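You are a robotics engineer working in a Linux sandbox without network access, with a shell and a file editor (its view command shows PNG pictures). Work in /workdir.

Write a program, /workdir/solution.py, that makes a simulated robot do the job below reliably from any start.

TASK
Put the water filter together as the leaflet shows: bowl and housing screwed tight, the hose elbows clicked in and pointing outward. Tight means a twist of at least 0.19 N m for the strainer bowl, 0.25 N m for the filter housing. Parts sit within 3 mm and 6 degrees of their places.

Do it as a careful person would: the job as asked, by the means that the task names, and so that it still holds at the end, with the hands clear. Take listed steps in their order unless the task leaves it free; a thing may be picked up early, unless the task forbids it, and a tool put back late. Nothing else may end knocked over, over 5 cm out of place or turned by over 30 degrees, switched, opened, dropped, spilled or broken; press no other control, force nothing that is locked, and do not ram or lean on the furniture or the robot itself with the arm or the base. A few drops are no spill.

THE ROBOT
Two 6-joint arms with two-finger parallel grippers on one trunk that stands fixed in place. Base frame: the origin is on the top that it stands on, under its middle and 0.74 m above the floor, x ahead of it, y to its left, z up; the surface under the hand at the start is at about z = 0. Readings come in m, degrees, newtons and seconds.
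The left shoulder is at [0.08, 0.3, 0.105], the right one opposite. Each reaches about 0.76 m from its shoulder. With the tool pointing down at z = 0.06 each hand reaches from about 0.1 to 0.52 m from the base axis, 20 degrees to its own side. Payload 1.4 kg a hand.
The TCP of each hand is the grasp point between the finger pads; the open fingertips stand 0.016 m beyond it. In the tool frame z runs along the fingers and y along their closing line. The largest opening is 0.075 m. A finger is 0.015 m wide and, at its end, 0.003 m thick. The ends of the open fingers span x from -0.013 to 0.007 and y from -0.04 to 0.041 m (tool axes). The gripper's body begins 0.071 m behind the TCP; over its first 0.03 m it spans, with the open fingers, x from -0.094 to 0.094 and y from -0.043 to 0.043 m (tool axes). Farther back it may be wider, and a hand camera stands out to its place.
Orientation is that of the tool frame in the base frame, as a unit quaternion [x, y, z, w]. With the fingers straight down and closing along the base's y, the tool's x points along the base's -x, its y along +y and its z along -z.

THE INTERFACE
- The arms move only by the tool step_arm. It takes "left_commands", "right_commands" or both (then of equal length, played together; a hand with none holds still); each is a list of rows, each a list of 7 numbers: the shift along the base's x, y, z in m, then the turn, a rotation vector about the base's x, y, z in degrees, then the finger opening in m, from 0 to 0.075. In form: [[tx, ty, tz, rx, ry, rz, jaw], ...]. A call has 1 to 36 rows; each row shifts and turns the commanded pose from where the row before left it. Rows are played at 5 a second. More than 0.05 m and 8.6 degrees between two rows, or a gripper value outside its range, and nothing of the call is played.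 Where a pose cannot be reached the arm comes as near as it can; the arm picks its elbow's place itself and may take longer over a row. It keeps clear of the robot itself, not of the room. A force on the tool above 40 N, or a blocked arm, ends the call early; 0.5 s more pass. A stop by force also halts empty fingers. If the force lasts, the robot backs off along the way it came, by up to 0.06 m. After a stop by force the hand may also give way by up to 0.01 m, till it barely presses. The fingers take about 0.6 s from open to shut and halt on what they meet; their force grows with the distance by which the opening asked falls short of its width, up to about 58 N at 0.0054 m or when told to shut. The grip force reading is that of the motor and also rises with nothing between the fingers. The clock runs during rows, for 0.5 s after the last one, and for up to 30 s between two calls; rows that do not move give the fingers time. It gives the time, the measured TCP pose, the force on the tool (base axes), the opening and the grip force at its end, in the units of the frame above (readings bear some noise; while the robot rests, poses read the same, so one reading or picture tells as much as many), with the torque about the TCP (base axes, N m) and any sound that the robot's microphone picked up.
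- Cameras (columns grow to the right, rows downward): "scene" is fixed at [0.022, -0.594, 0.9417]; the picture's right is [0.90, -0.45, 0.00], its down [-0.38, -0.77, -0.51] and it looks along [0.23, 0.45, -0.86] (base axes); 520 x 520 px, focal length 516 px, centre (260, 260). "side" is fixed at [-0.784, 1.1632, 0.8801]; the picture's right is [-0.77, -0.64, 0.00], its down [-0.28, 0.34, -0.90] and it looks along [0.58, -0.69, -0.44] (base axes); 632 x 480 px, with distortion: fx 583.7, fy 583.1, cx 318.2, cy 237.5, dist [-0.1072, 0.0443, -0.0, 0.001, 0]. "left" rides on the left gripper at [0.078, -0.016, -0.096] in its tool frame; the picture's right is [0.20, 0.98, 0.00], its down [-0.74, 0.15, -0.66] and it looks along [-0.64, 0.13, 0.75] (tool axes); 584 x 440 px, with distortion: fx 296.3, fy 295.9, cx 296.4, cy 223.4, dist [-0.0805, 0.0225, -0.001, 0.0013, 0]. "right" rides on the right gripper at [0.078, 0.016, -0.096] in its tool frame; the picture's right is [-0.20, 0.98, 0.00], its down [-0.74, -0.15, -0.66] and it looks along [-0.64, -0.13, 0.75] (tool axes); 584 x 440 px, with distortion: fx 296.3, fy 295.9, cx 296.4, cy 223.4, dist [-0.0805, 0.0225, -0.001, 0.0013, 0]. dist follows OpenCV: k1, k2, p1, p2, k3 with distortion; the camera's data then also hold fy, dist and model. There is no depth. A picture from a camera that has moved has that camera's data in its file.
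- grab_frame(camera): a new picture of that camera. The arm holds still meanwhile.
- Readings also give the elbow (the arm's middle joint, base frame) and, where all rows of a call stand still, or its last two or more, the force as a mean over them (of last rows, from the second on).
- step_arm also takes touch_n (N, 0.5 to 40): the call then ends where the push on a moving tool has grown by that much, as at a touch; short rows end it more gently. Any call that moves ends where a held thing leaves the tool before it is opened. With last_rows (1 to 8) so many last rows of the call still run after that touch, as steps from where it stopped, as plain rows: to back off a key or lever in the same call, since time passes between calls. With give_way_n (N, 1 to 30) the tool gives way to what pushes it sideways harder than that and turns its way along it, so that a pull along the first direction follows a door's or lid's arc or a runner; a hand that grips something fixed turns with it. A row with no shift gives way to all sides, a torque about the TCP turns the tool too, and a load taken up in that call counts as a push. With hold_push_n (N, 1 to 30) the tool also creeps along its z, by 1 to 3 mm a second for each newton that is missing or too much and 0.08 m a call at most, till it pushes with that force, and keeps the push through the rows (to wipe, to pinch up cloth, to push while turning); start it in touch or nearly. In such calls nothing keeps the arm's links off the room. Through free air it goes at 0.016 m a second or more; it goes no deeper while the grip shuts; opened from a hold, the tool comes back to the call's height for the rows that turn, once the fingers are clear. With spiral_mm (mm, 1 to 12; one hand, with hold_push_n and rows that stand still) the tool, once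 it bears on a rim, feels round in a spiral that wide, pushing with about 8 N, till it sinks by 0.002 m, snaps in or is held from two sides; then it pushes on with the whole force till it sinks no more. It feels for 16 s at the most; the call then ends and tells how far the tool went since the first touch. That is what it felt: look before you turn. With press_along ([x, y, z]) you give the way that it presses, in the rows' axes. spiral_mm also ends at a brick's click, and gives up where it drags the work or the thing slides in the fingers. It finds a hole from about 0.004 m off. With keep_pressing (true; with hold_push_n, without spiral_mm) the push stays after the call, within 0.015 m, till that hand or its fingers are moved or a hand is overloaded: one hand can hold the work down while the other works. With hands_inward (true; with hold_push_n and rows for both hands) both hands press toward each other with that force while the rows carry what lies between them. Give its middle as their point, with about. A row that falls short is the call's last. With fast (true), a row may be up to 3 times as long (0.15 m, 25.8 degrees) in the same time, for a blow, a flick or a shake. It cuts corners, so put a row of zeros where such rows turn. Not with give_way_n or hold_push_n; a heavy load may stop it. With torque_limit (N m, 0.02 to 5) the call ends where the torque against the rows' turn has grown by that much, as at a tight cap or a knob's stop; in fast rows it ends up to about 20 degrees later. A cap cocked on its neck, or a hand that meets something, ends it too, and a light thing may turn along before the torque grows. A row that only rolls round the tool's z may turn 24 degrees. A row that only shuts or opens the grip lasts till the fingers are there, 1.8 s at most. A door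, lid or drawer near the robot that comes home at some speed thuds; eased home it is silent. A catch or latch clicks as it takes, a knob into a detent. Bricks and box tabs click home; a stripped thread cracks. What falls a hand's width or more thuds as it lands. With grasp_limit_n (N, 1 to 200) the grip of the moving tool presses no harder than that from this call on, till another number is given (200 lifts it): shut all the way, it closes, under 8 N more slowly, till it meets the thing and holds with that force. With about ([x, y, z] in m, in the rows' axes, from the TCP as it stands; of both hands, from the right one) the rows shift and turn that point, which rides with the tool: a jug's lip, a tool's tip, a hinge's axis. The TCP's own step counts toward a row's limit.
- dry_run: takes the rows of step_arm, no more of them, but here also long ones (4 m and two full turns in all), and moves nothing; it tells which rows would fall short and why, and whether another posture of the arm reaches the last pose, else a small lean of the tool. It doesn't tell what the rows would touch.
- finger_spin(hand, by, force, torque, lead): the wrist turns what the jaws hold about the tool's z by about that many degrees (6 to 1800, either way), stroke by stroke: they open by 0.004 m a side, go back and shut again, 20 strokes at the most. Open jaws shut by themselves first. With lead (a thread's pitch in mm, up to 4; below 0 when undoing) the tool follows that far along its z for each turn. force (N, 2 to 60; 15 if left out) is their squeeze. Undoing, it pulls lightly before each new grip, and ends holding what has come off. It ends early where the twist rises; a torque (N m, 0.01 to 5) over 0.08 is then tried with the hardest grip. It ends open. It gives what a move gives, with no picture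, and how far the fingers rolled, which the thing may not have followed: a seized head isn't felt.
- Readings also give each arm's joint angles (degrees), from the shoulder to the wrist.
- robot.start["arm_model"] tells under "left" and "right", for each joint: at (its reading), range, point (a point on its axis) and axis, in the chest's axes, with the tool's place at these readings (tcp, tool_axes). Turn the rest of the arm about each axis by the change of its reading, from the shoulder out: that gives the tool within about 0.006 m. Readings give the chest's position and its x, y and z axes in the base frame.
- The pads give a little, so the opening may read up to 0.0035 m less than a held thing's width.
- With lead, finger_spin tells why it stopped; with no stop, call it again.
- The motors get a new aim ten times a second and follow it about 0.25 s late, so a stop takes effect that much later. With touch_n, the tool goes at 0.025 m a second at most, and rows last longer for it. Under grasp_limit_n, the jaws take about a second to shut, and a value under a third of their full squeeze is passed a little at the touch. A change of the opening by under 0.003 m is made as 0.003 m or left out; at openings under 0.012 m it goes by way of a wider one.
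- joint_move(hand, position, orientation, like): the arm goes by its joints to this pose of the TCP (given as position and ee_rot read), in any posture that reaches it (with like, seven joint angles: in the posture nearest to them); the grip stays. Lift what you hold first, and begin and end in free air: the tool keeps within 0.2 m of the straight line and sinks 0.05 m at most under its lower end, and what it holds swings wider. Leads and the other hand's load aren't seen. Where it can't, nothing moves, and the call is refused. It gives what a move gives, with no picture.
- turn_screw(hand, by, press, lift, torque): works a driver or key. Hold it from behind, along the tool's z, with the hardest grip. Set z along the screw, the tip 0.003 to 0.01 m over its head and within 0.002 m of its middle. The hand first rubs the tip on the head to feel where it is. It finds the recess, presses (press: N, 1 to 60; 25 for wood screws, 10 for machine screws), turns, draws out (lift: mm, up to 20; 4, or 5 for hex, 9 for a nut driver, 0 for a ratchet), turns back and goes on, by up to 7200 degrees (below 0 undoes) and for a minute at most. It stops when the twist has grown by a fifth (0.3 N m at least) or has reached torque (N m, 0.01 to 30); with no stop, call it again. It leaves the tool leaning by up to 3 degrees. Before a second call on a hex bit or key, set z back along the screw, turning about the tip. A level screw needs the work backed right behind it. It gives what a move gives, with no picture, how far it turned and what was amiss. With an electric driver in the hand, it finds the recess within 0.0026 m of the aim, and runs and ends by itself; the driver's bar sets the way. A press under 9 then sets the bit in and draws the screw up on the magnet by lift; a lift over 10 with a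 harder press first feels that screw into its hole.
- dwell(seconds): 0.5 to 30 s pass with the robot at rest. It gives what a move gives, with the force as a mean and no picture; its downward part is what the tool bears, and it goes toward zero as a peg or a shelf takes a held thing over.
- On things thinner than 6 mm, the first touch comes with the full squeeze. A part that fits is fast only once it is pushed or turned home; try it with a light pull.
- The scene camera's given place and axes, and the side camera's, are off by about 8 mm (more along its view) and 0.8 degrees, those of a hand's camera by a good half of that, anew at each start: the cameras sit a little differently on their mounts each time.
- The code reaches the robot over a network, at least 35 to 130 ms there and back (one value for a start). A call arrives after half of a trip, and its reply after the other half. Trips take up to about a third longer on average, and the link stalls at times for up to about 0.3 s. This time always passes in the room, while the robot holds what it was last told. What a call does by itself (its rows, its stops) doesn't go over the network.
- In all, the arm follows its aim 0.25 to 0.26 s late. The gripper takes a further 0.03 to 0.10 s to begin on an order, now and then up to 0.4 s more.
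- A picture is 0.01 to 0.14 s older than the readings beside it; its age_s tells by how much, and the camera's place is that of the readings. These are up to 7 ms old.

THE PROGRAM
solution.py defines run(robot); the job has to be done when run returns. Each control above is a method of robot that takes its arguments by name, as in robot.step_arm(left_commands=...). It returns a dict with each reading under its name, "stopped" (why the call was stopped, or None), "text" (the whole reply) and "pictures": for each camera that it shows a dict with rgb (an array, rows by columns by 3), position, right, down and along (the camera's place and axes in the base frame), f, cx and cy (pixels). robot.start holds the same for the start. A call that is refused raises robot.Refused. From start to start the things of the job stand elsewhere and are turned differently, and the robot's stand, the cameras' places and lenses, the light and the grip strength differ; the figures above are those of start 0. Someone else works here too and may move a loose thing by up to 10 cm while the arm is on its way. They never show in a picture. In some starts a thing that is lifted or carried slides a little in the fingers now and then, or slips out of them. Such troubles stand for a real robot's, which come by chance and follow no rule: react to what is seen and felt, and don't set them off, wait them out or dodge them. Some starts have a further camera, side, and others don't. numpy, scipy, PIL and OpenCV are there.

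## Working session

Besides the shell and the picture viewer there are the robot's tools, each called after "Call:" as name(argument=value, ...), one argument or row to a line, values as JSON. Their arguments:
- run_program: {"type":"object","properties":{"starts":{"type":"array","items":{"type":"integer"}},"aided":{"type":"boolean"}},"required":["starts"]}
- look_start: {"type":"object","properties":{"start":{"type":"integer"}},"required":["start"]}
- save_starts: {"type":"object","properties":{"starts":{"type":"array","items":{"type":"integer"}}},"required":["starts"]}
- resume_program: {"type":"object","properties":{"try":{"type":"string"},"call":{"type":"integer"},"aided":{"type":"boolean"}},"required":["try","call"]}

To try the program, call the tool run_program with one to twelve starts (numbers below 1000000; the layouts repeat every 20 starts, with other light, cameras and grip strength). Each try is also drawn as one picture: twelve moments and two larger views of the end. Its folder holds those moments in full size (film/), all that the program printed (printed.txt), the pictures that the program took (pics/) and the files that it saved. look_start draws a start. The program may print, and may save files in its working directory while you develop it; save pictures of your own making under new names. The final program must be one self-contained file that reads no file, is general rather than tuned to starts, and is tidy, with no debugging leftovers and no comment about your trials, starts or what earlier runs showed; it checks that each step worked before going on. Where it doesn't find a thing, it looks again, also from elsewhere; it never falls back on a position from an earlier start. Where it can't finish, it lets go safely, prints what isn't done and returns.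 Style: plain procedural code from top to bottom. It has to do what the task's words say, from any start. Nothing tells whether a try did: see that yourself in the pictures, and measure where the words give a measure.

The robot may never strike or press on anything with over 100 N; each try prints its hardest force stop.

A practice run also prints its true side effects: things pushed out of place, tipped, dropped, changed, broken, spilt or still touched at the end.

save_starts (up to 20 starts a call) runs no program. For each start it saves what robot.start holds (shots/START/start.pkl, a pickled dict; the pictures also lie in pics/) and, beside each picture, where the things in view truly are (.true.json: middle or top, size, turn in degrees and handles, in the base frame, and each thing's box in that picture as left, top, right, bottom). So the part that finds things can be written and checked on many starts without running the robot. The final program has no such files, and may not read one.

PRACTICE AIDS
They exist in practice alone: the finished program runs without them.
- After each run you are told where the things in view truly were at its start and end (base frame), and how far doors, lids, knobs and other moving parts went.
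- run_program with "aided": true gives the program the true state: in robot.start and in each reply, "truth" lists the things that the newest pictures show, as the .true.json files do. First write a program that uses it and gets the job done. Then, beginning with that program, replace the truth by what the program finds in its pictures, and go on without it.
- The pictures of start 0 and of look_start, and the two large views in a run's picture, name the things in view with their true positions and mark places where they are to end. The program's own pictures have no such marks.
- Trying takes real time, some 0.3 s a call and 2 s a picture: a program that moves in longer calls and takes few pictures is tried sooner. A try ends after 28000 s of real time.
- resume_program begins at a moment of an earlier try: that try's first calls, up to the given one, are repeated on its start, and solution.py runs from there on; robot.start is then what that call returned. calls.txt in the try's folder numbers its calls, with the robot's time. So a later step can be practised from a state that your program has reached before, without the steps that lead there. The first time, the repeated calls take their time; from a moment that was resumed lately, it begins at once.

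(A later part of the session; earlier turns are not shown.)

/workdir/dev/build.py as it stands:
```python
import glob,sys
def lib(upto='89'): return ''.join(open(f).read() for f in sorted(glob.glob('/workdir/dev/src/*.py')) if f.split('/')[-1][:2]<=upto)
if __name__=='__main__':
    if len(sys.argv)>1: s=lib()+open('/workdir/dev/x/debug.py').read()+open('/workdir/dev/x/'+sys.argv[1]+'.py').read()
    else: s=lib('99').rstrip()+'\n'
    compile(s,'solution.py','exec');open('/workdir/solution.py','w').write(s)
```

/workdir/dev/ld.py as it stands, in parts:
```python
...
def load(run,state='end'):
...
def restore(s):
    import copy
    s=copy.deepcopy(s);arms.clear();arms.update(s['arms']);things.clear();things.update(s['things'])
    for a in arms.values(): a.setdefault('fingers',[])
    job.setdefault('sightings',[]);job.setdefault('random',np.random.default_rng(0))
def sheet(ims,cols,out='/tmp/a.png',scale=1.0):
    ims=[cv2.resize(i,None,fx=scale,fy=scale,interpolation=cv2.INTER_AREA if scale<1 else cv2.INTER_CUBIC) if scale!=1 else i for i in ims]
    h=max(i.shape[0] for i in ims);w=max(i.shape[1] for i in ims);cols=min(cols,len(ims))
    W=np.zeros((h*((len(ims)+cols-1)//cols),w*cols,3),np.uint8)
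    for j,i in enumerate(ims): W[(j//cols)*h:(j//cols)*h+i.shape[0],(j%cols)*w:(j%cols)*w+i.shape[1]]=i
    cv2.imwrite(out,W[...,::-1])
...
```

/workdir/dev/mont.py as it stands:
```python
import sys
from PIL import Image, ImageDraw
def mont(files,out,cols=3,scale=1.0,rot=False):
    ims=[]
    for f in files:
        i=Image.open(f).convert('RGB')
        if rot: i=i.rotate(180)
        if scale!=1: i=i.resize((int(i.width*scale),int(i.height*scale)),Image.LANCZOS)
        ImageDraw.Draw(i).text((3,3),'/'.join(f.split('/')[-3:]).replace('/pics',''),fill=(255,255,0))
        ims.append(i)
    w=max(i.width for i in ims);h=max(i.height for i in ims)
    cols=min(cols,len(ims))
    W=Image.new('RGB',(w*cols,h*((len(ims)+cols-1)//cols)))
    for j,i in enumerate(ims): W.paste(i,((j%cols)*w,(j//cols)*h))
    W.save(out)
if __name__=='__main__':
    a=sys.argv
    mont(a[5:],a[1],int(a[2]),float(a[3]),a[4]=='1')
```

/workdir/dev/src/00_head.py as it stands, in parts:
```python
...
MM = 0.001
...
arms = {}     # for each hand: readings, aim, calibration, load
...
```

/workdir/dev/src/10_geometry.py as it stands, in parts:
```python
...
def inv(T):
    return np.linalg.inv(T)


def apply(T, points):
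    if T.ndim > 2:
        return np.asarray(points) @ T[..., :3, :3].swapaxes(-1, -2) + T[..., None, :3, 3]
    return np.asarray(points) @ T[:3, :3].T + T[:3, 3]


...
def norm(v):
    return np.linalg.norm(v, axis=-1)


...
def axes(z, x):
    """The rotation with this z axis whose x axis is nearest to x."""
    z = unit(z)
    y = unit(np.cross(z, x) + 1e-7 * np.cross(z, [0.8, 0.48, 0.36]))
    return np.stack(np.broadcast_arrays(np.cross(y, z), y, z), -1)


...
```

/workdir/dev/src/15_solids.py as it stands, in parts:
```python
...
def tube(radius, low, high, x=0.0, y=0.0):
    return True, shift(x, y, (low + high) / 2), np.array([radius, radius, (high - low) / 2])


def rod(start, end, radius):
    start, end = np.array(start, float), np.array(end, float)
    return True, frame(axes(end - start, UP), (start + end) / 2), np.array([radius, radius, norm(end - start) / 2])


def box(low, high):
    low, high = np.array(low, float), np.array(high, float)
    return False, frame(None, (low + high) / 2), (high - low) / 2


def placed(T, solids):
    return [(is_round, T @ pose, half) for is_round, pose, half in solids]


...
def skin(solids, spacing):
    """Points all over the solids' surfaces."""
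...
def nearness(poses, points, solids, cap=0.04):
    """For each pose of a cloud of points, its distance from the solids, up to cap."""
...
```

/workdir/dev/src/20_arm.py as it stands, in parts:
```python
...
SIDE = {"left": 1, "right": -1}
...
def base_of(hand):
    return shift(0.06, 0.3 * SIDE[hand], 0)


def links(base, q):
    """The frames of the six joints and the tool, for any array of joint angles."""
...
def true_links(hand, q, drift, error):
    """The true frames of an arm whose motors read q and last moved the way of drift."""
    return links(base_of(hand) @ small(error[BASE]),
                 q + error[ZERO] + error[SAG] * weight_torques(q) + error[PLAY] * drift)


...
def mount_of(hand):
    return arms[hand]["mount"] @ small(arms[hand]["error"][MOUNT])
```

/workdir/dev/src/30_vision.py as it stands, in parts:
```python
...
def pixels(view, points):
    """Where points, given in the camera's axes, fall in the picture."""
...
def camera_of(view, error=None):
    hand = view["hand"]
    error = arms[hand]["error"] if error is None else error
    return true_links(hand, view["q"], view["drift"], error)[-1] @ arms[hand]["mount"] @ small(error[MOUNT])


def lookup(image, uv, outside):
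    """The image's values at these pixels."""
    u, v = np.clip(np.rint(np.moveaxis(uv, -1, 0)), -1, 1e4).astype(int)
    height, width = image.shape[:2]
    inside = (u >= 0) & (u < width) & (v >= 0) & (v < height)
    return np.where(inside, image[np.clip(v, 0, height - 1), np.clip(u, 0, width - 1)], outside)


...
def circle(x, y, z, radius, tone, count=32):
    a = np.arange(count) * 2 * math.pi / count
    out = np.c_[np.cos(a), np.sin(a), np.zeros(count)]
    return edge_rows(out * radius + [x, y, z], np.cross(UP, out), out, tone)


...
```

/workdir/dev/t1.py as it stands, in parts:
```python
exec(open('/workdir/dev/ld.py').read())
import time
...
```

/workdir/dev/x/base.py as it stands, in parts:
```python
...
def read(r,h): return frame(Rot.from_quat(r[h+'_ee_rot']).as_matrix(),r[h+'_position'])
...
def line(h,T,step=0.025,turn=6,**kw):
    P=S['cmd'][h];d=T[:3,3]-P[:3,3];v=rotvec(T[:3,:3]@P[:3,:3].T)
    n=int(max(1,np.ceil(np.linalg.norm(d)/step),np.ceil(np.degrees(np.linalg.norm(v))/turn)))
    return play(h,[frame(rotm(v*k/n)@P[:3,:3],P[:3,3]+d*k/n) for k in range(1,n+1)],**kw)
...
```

View /tmp/a.png

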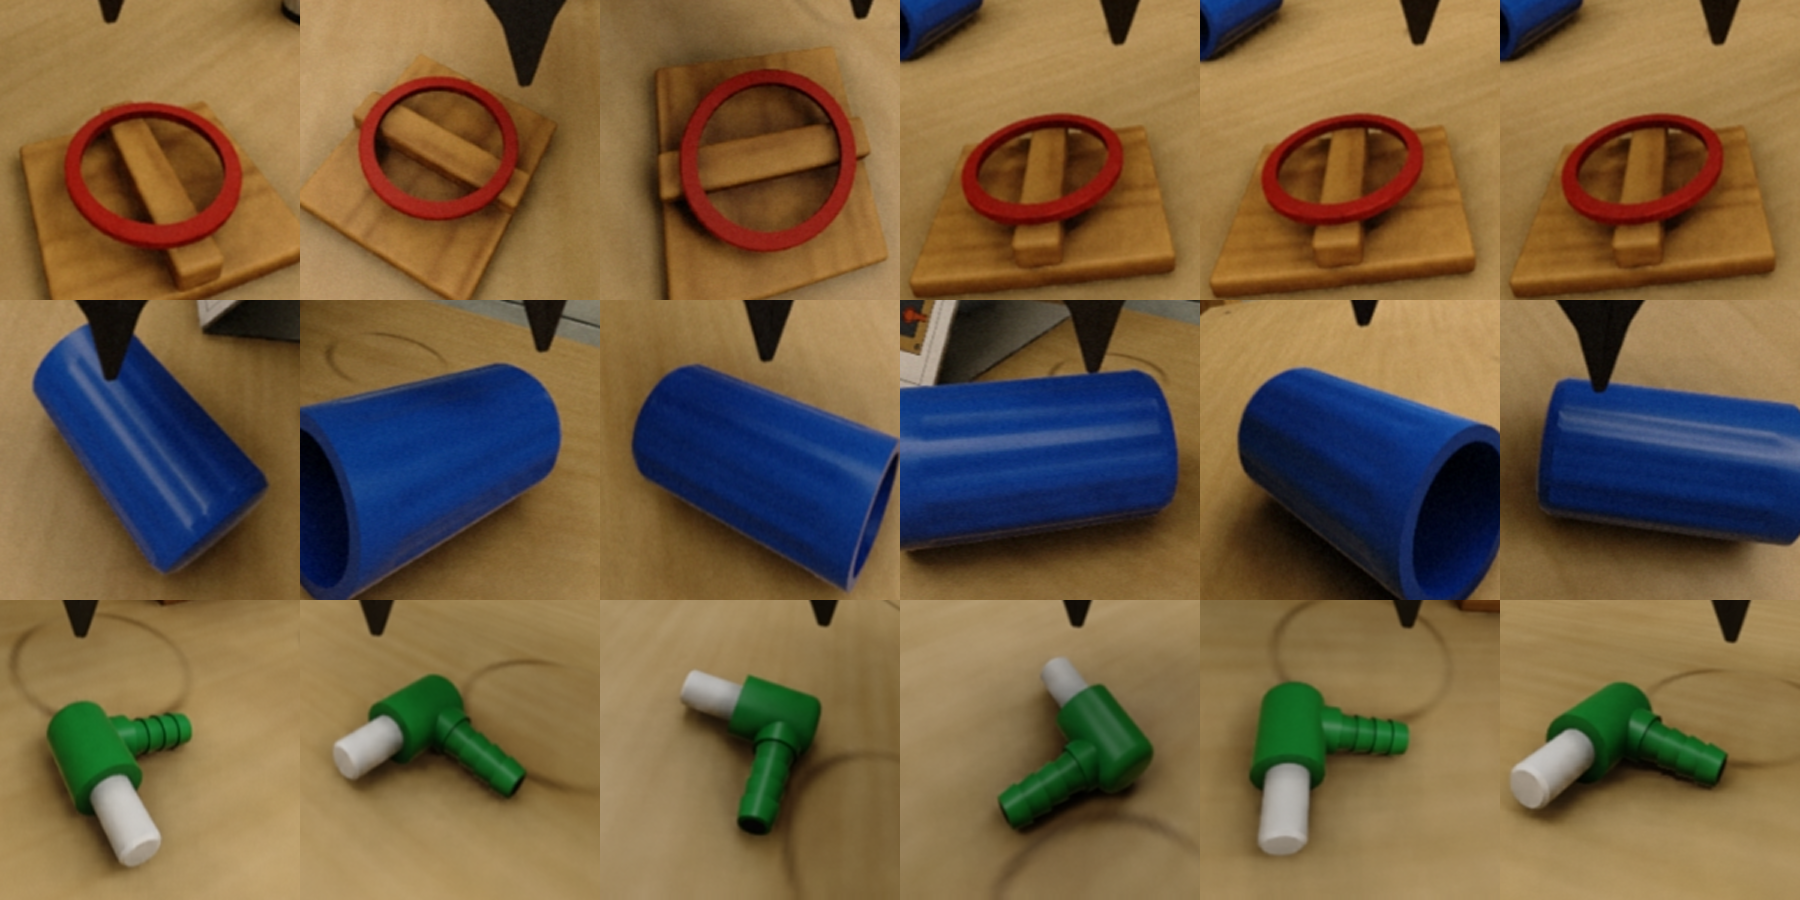

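View /tmp/b.png

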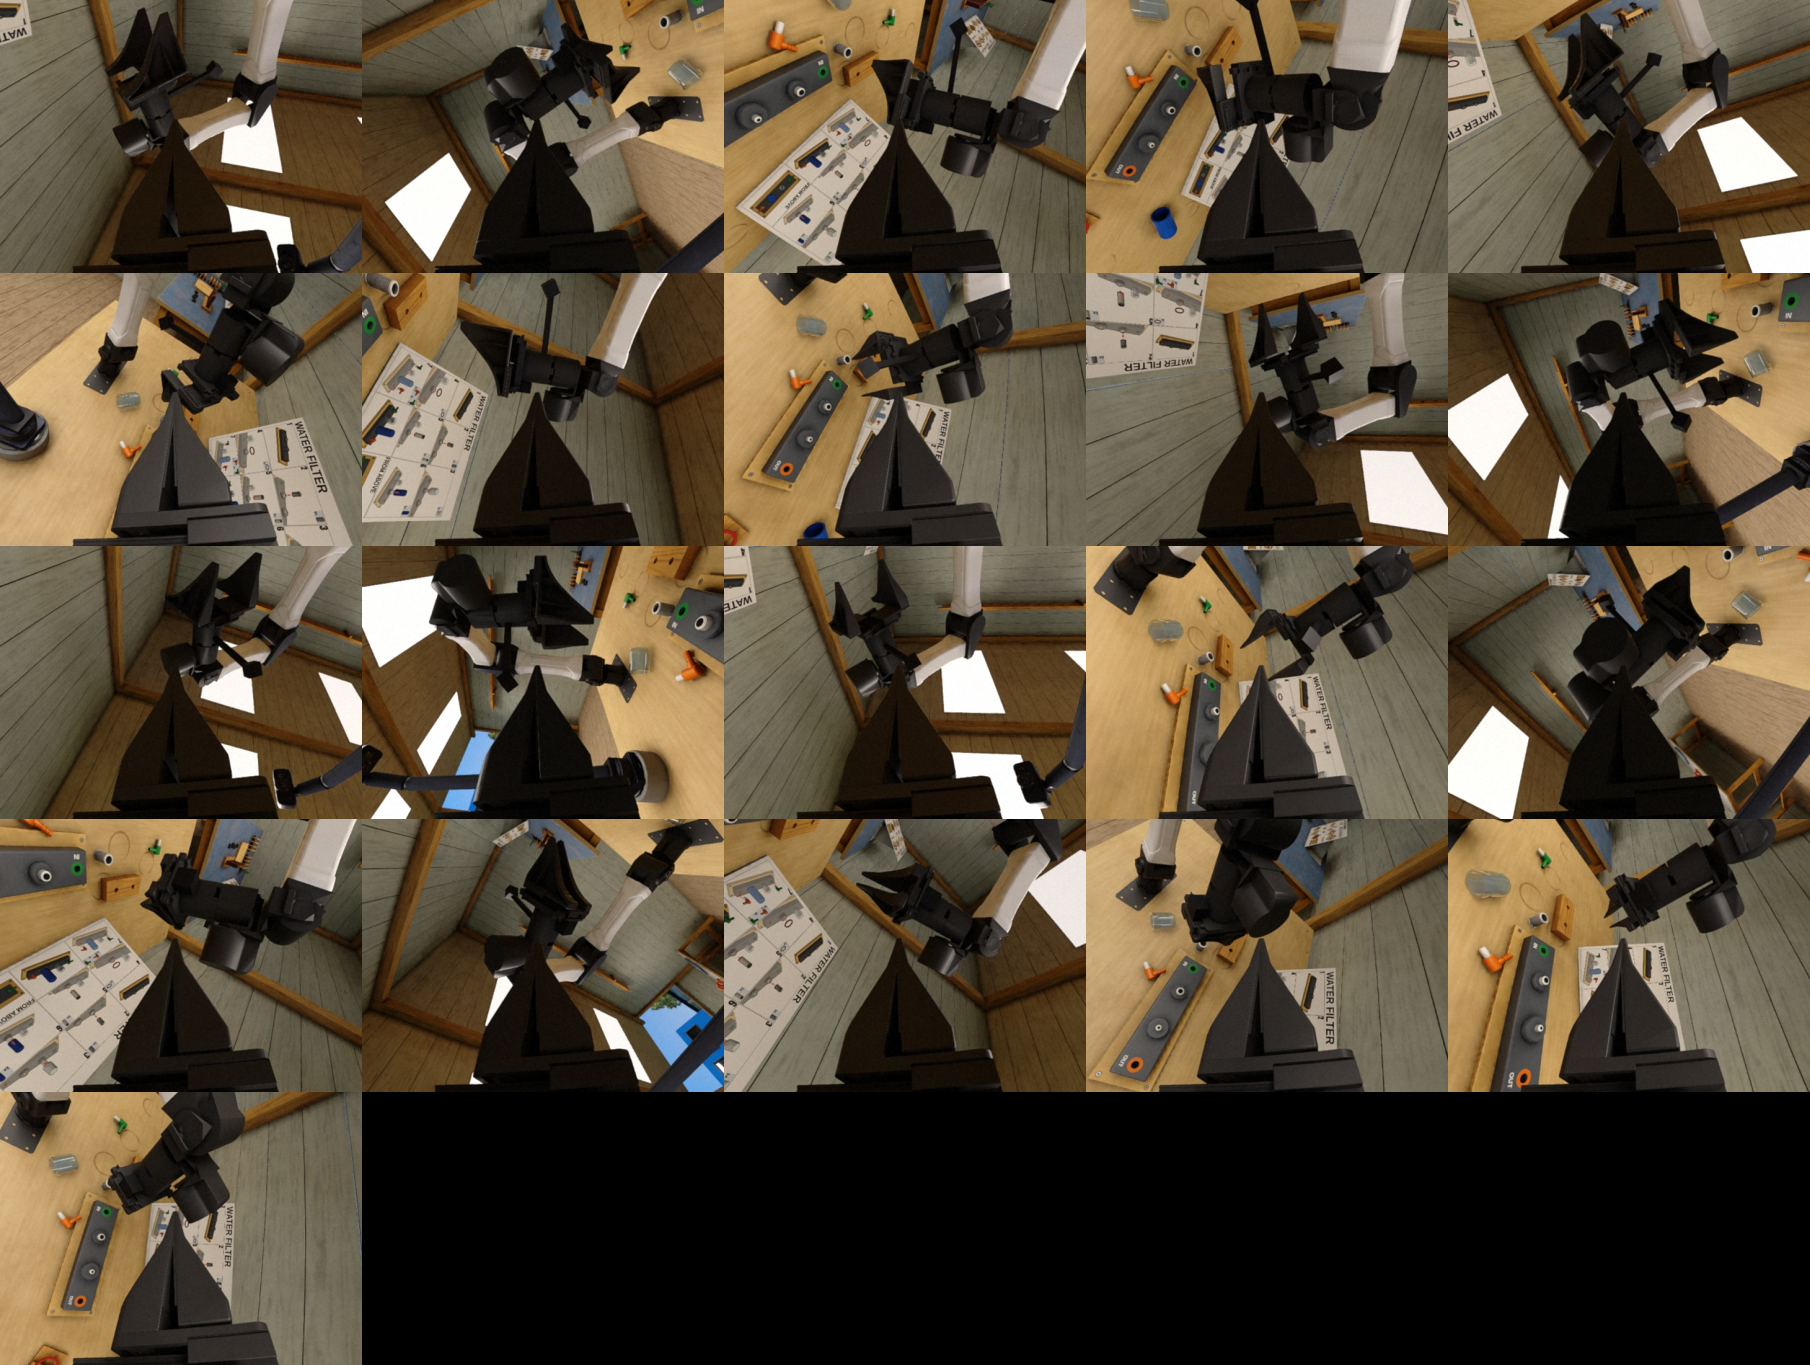

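```bash
cd /workdir/dev; cat > t2.py <<'E'
exec(open('/workdir/dev/ld.py').read())
D,V=load('008_start0')
def carve(vs,k,lo,hi,st=0.002):
    ax=[np.arange(a,b,st) for a,b in zip(lo,hi)];G=np.stack(np.meshgrid(*ax,indexing='ij'),-1).reshape(-1,3);cnt=np.zeros(len(G),int)
    for v in vs:
        a=v['state']['arms']['left'];F=true_links('left',a['q'],a['drift'],arms['left']['error'])
        im=cv2.GaussianBlur(v['rgb'].astype(np.float32),(0,0),.8)
        bg=((im.max(-1)>75)&(im[...,0]-im[...,2]>22))|(im[...,1]>105)|((im[...,1]>48)&(im[...,0]-im[...,2]>0.22*im[...,0])&(im[...,1]>0.85*im[...,0]))|((im[...,0]>55)&(im[...,0]-im[...,2]>0.6*im[...,0]))
        bg=cv2.morphologyEx(bg.astype(np.uint8),cv2.MORPH_OPEN,np.ones((3,3)))>0;bg&=~v['mask']
        P=apply(inv(camera_of(v))@F[k],G);cnt+=lookup(bg,pixels(v,P),False)&(P[:,2]>0.02)
    return ax,(cnt<=0).reshape([len(a) for a in ax])
def show(ax,occ,Z=4):
    ims=[]
    for i,j,k in((0,2,1),(1,2,0),(0,1,2)):
        m=occ.sum(k);im=(255-np.clip(m*6+(m>0)*50,0,255)).astype(np.uint8).T
        im=cv2.cvtColor(cv2.resize(im,None,fx=Z,fy=Z,interpolation=0),cv2.COLOR_GRAY2RGB)
        for t in range(-300,301,20):
            u=int((t/1000-ax[i][0])/0.002*Z+Z/2);w=int((t/1000-ax[j][0])/0.002*Z+Z/2)
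            cv2.line(im,(u,0),(u,2000),(255,120,120),1);cv2.line(im,(0,w),(2000,w),(255,120,120),1)
            cv2.putText(im,str(t),(u+1,10),0,0.33,(0,0,255));cv2.putText(im,str(t),(1,w-1),0,0.33,(0,0,255))
        cv2.putText(im,'xyz'[i]+'-'+'xyz'[j],(40,30),0,0.6,(0,128,0));ims.append(im)
    return ims
ims=show(*carve(V[56:70],6,(-.13,-.11,-.2),(.12,.11,.03)))+show(*carve(V[56:77],4,(-.1,-.09,-.08),(.13,.09,.16)))
sheet(ims,3)
E
python3 t2.py
```

```text
(no output)
```

View /tmp/a.png

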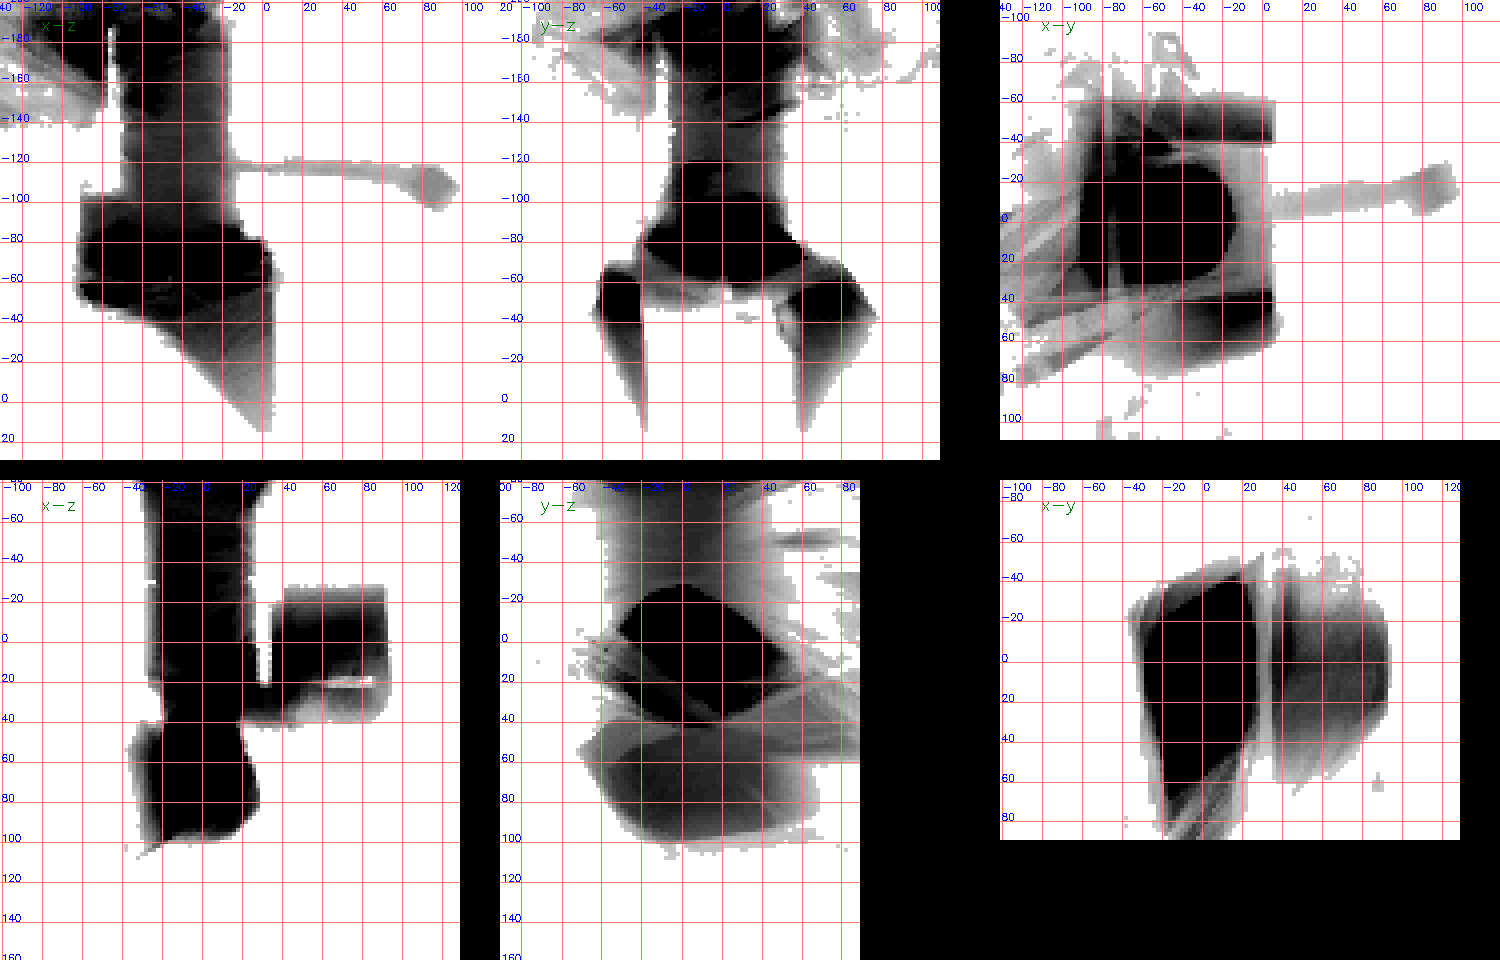

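```bash
cd /workdir/dev; cat > src/35_hand.py <<'E'
# ---------------------------------------------------------------- the robot's shape

# Sections through a finger: z, its back and front x, its inner and outer y from the pad.
FINGER = np.array([[16, -4, 5.5, 0, 2], [6, -13, 7, 0, 3.3], [-12, -30, 7.5, 0.8, 6], [-37, -53, 7.5, 1.8, 17],
                   [-50, -93, 8, 2.5, 25], [-71, -94, 8, 2.5, 26]]) * MM
GRIPPER = [box((-0.094, -0.043, -0.09), (0.008, 0.043, -0.071)), box((-0.094, -0.035, -0.104), (-0.012, 0.035, -0.09))]
LIMBS = {1: [rod((0, 0, 0), (0, 0, 0.264), 0.03), rod((0, -0.04, 0), (0, 0.04, 0), 0.036)],
         2: [rod((0.03, 0, 0.06), (0.245, 0, 0.06), 0.03), rod((0, -0.04, 0), (0, 0.04, 0), 0.036),
             rod((0, 0, 0), (0.05, 0, 0.06), 0.04)],
         3: [rod((0, -0.038, 0), (0, 0.038, 0), 0.032), rod((0.03, 0, -0.068), (0.093, 0, -0.068), 0.035)],
         4: [tube(0.031, -0.07, 0.035)]}
LIMB_POINTS = {k: skin(solids, 0.02) for k, solids in LIMBS.items()}
PEDESTAL = [tube(0.045, 0, 0.085), box((-0.036, -0.1, 0), (0.036, 0.1, 0.004))]
MAST = [tube(0.06, 0, 0.07, 0.04), rod((0.04, 0, 0.05), (-0.14, 0, 0.62), 0.035)]


def finger_corners(side, gap):
    """The four corners of each section of one finger, in the tool's axes."""
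    return np.array([[[x, side * (gap / 2 + y), z] for x in (back, front) for y in (inner, outer)]
                     for z, back, front, inner, outer in FINGER])


def finger_points(side, gap):
    """Points all over one finger, closest together at its tip."""
    points = []
    for z in np.array([16, 12, 6, 0, -6, -12, -20, -28, -37, -43, -50, -60, -71]) * MM:
        back, front, inner, outer = (np.interp(-z, -FINGER[:, 0], FINGER[:, k]) for k in range(1, 5))
        for x in np.linspace(back, front, int((front - back) / (0.006 if z > -0.015 else 0.011)) + 2):
            points += [[x, side * (gap / 2 + y), z] for y in (inner, outer)]
    return np.array(points)


def camera_solids(hand):
    y = -0.017 * SIDE[hand]
    return [box((0.07, y - 0.015, -0.125), (0.1, y + 0.015, -0.091)), rod((-0.015, y / 3, -0.117), (0.08, y, -0.113), 0.007)]


def hand_solids(hand, gap):
    """The gripper with its fingers and camera, roughly, in the tool's axes."""
    solids = GRIPPER + camera_solids(hand)
    for side in (-1, 1):
        corners = finger_corners(side, gap)
        solids += [box(corners[k:k + 2].min((0, 1)), corners[k:k + 2].max((0, 1))) for k in range(len(corners) - 1)]
    return solids


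def arm_solids(hand):
    arm = arms[hand]
    frames = true_links(hand, arm["q"], arm["drift"], arm["error"])
    return [solid for k in LIMBS for solid in placed(frames[k], LIMBS[k])] + placed(frames[-1], hand_solids(hand, arm["gap"]))


def hand_mask(view, margin=4):
    """The pixels that the camera's own hand covers, and the picture's rim."""
    mask = np.zeros(view["rgb"].shape[:2], np.uint8)
    back = inv(mount_of(view["hand"]))
    pieces = []
    for side in (-1, 1):
        corners = finger_corners(side, view["gap"])
        pieces += [corners[k:k + 2].reshape(-1, 3) for k in range(len(corners) - 1)]
    half = max(view["gap"] / 2 + 0.027, 0.05)
    for y in np.linspace(-half, half, 5)[:-1]:
        pieces.append(np.array([[x, y + dy, z] for x in (-0.094, 0.006) for dy in (0, half / 2) for z in (-0.069, -0.1)]))
    for piece in pieces:
        cv2.fillConvexPoly(mask, cv2.convexHull(np.rint(pixels(view, apply(back, piece))).astype(np.int32)), 1)
    return (cv2.dilate(mask, cv2.getStructuringElement(cv2.MORPH_ELLIPSE, (2 * margin + 1,) * 2)) > 0) | view["border"]


E
cat >> ld.py <<'E'
def draw_pts(im,view,P,col=(255,0,255),zoom=1,cam=None):
    Yc=apply(inv(camera_of(view) if cam is None else cam),P);uv=pixels(view,Yc)[(Yc[:,2]>0.02)&(norm(Yc[:,:2])<1.45*Yc[:,2])]
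    for p in uv: cv2.circle(im,tuple(np.rint((p+.5)*zoom-.5).astype(int)),0 if zoom==1 else 1,col,-1)
E
python3 - <<'E'
exec(open('/workdir/dev/ld.py').read())
D,V=load('008_start0');ims=[]
for i in (56,57,62,65,67,69):
    v=V[i];a=v['state']['arms']['left'];F=true_links('left',a['q'],a['drift'],arms['left']['error']);im=v['rgb'].copy()
    P=np.vstack([apply(F[k],skin(LIMBS[k],0.012)) for k in LIMBS]+[apply(F[6],np.vstack([finger_points(1,a['gap']),finger_points(-1,a['gap']),skin(GRIPPER+camera_solids('left'),.01)])),skin(MAST+placed(base_of('left'),PEDESTAL),0.012)])
    draw_pts(im,v,P,(0,255,0));ims.append(im)
sheet(ims,3)
q=np.radians([[4.3,-42.5,53.5,-42.1,-12.4,-15.4]]);F=links(base_of('right'),q);H=skin(GRIPPER+camera_solids('right'),.01)
print(nearness(inv(F[1])@F[6],H,LIMBS[1],0.1),nearness(inv(base_of('right'))@F[6],H,PEDESTAL,0.1))
L=pickle.load(open('/workdir/runs/006_start0/log.pkl','rb'))
for e in L:
    if 'robot\'s body' in str(e.get('text',''))+str(e.get('r','')): print({k:str(v)[:100] for k,v in e.items() if 'joint' in k or k=='call'},[l for l in e.get('text','').split('\n') if 'body' in l])
E
```

```text
[-0.0045] [0.0266]
{'left_joint angles': '[49.6, -36.7, 0.0, 137.4, 67.1, 92.4, 12.5]', 'right_joint angles': '[-25.0, 0.4, 0.0, 89.5, 75.2, 90.3, 0.0]', "left joints allow a turn about the tool's z of": '[0.0, -40.0]', 'call': 'step_arm'} ["left hand out of reach, approached as far as the arm can: row 13 (row 13: the arm would meet the robot's body; short by 0.001 m and 8.0 degrees)"]
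{'left_joint angles': '[49.6, -36.7, 0.0, 137.4, 67.1, 92.4, 12.5]', 'right_joint angles': '[-25.0, 0.4, 0.0, 89.5, 75.2, 90.3, 0.0]', "left joints allow a turn about the tool's z of": '[0.0, -40.0]', 'call': 'step_arm'} ["left hand out of reach, approached as far as the arm can: row 1 (row 1: the arm would meet the robot's body; short by 0.009 m and 7.0 degrees)"]
```

View /tmp/a.png

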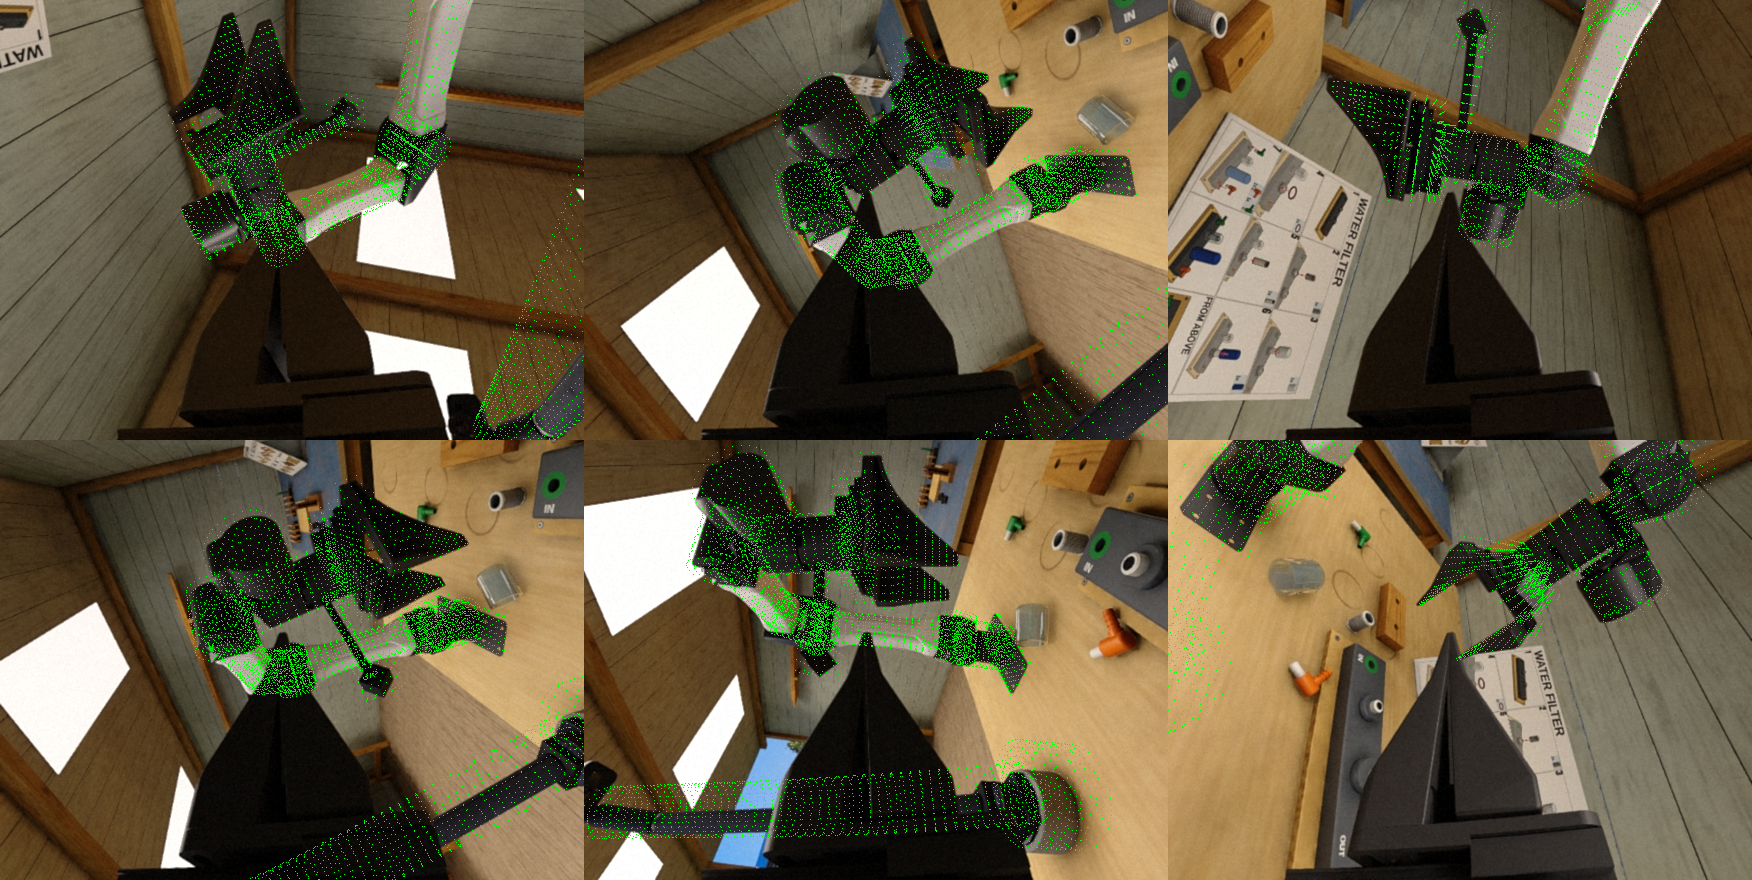

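```bash
cd /workdir/dev; sed -i 's/^MAST = .*/MAST = [tube(0.058, 0, 0.075, 0.005), rod((0.005, 0, 0.05), (-0.17, 0, 0.62), 0.032)]/' src/35_hand.py
cat > t3.py <<'E'
exec(open('/workdir/dev/ld.py').read())
def crops(V,p,size,n,maxd=0.33,out=300):
    L=[]
    for v in V:
        P=apply(inv(camera_of(v)),p);uv=pixels(v,P)
        if P[2]>0.05 and norm(P)<maxd and not lookup(v['mask'],uv+np.array([[0,0],[25,0],[-25,0],[0,25],[0,-25]]),True).any(): L.append((norm(P),v,uv,P))
    L.sort(key=lambda x:x[0])
    return [cv2.resize(cv2.getRectSubPix(v['rgb'],(int(size*296/P[2]),)*2,tuple(map(float,uv))),(out,out),interpolation=cv2.INTER_CUBIC)[::-1,::-1] for d,v,uv,P in L[:n]]
if __name__=='__main__':
  C=pickle.load(open('cal007.pkl','rb'));ims=[];g=[];c=[]
  for st in (0,2,3,8,12):
    D,V=load(f'007_start{st}');restore(C[st])
    T={t['name']:t for f in glob.glob(f'/workdir/shots/{st}/pics/*.true.json') for t in json.load(open(f))['things']}
    ims+=crops(V,T['strainer bowl']['centre'],0.1,4,0.4);g+=crops(V,T['gauze strainer']['centre'],0.07,1);c+=crops(V,T['filter cartridge']['centre'],0.12,1,0.4)
  sheet(ims[:18]+g+c,7,scale=0.85)
E
python3 t3.py; python3 mont.py /tmp/b.png 6 0.5 1 $(ls ../runs/006_start0/pics/*.png | grep -v 000_ | head -42 | tail -24)
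```

```text
(no output)
```

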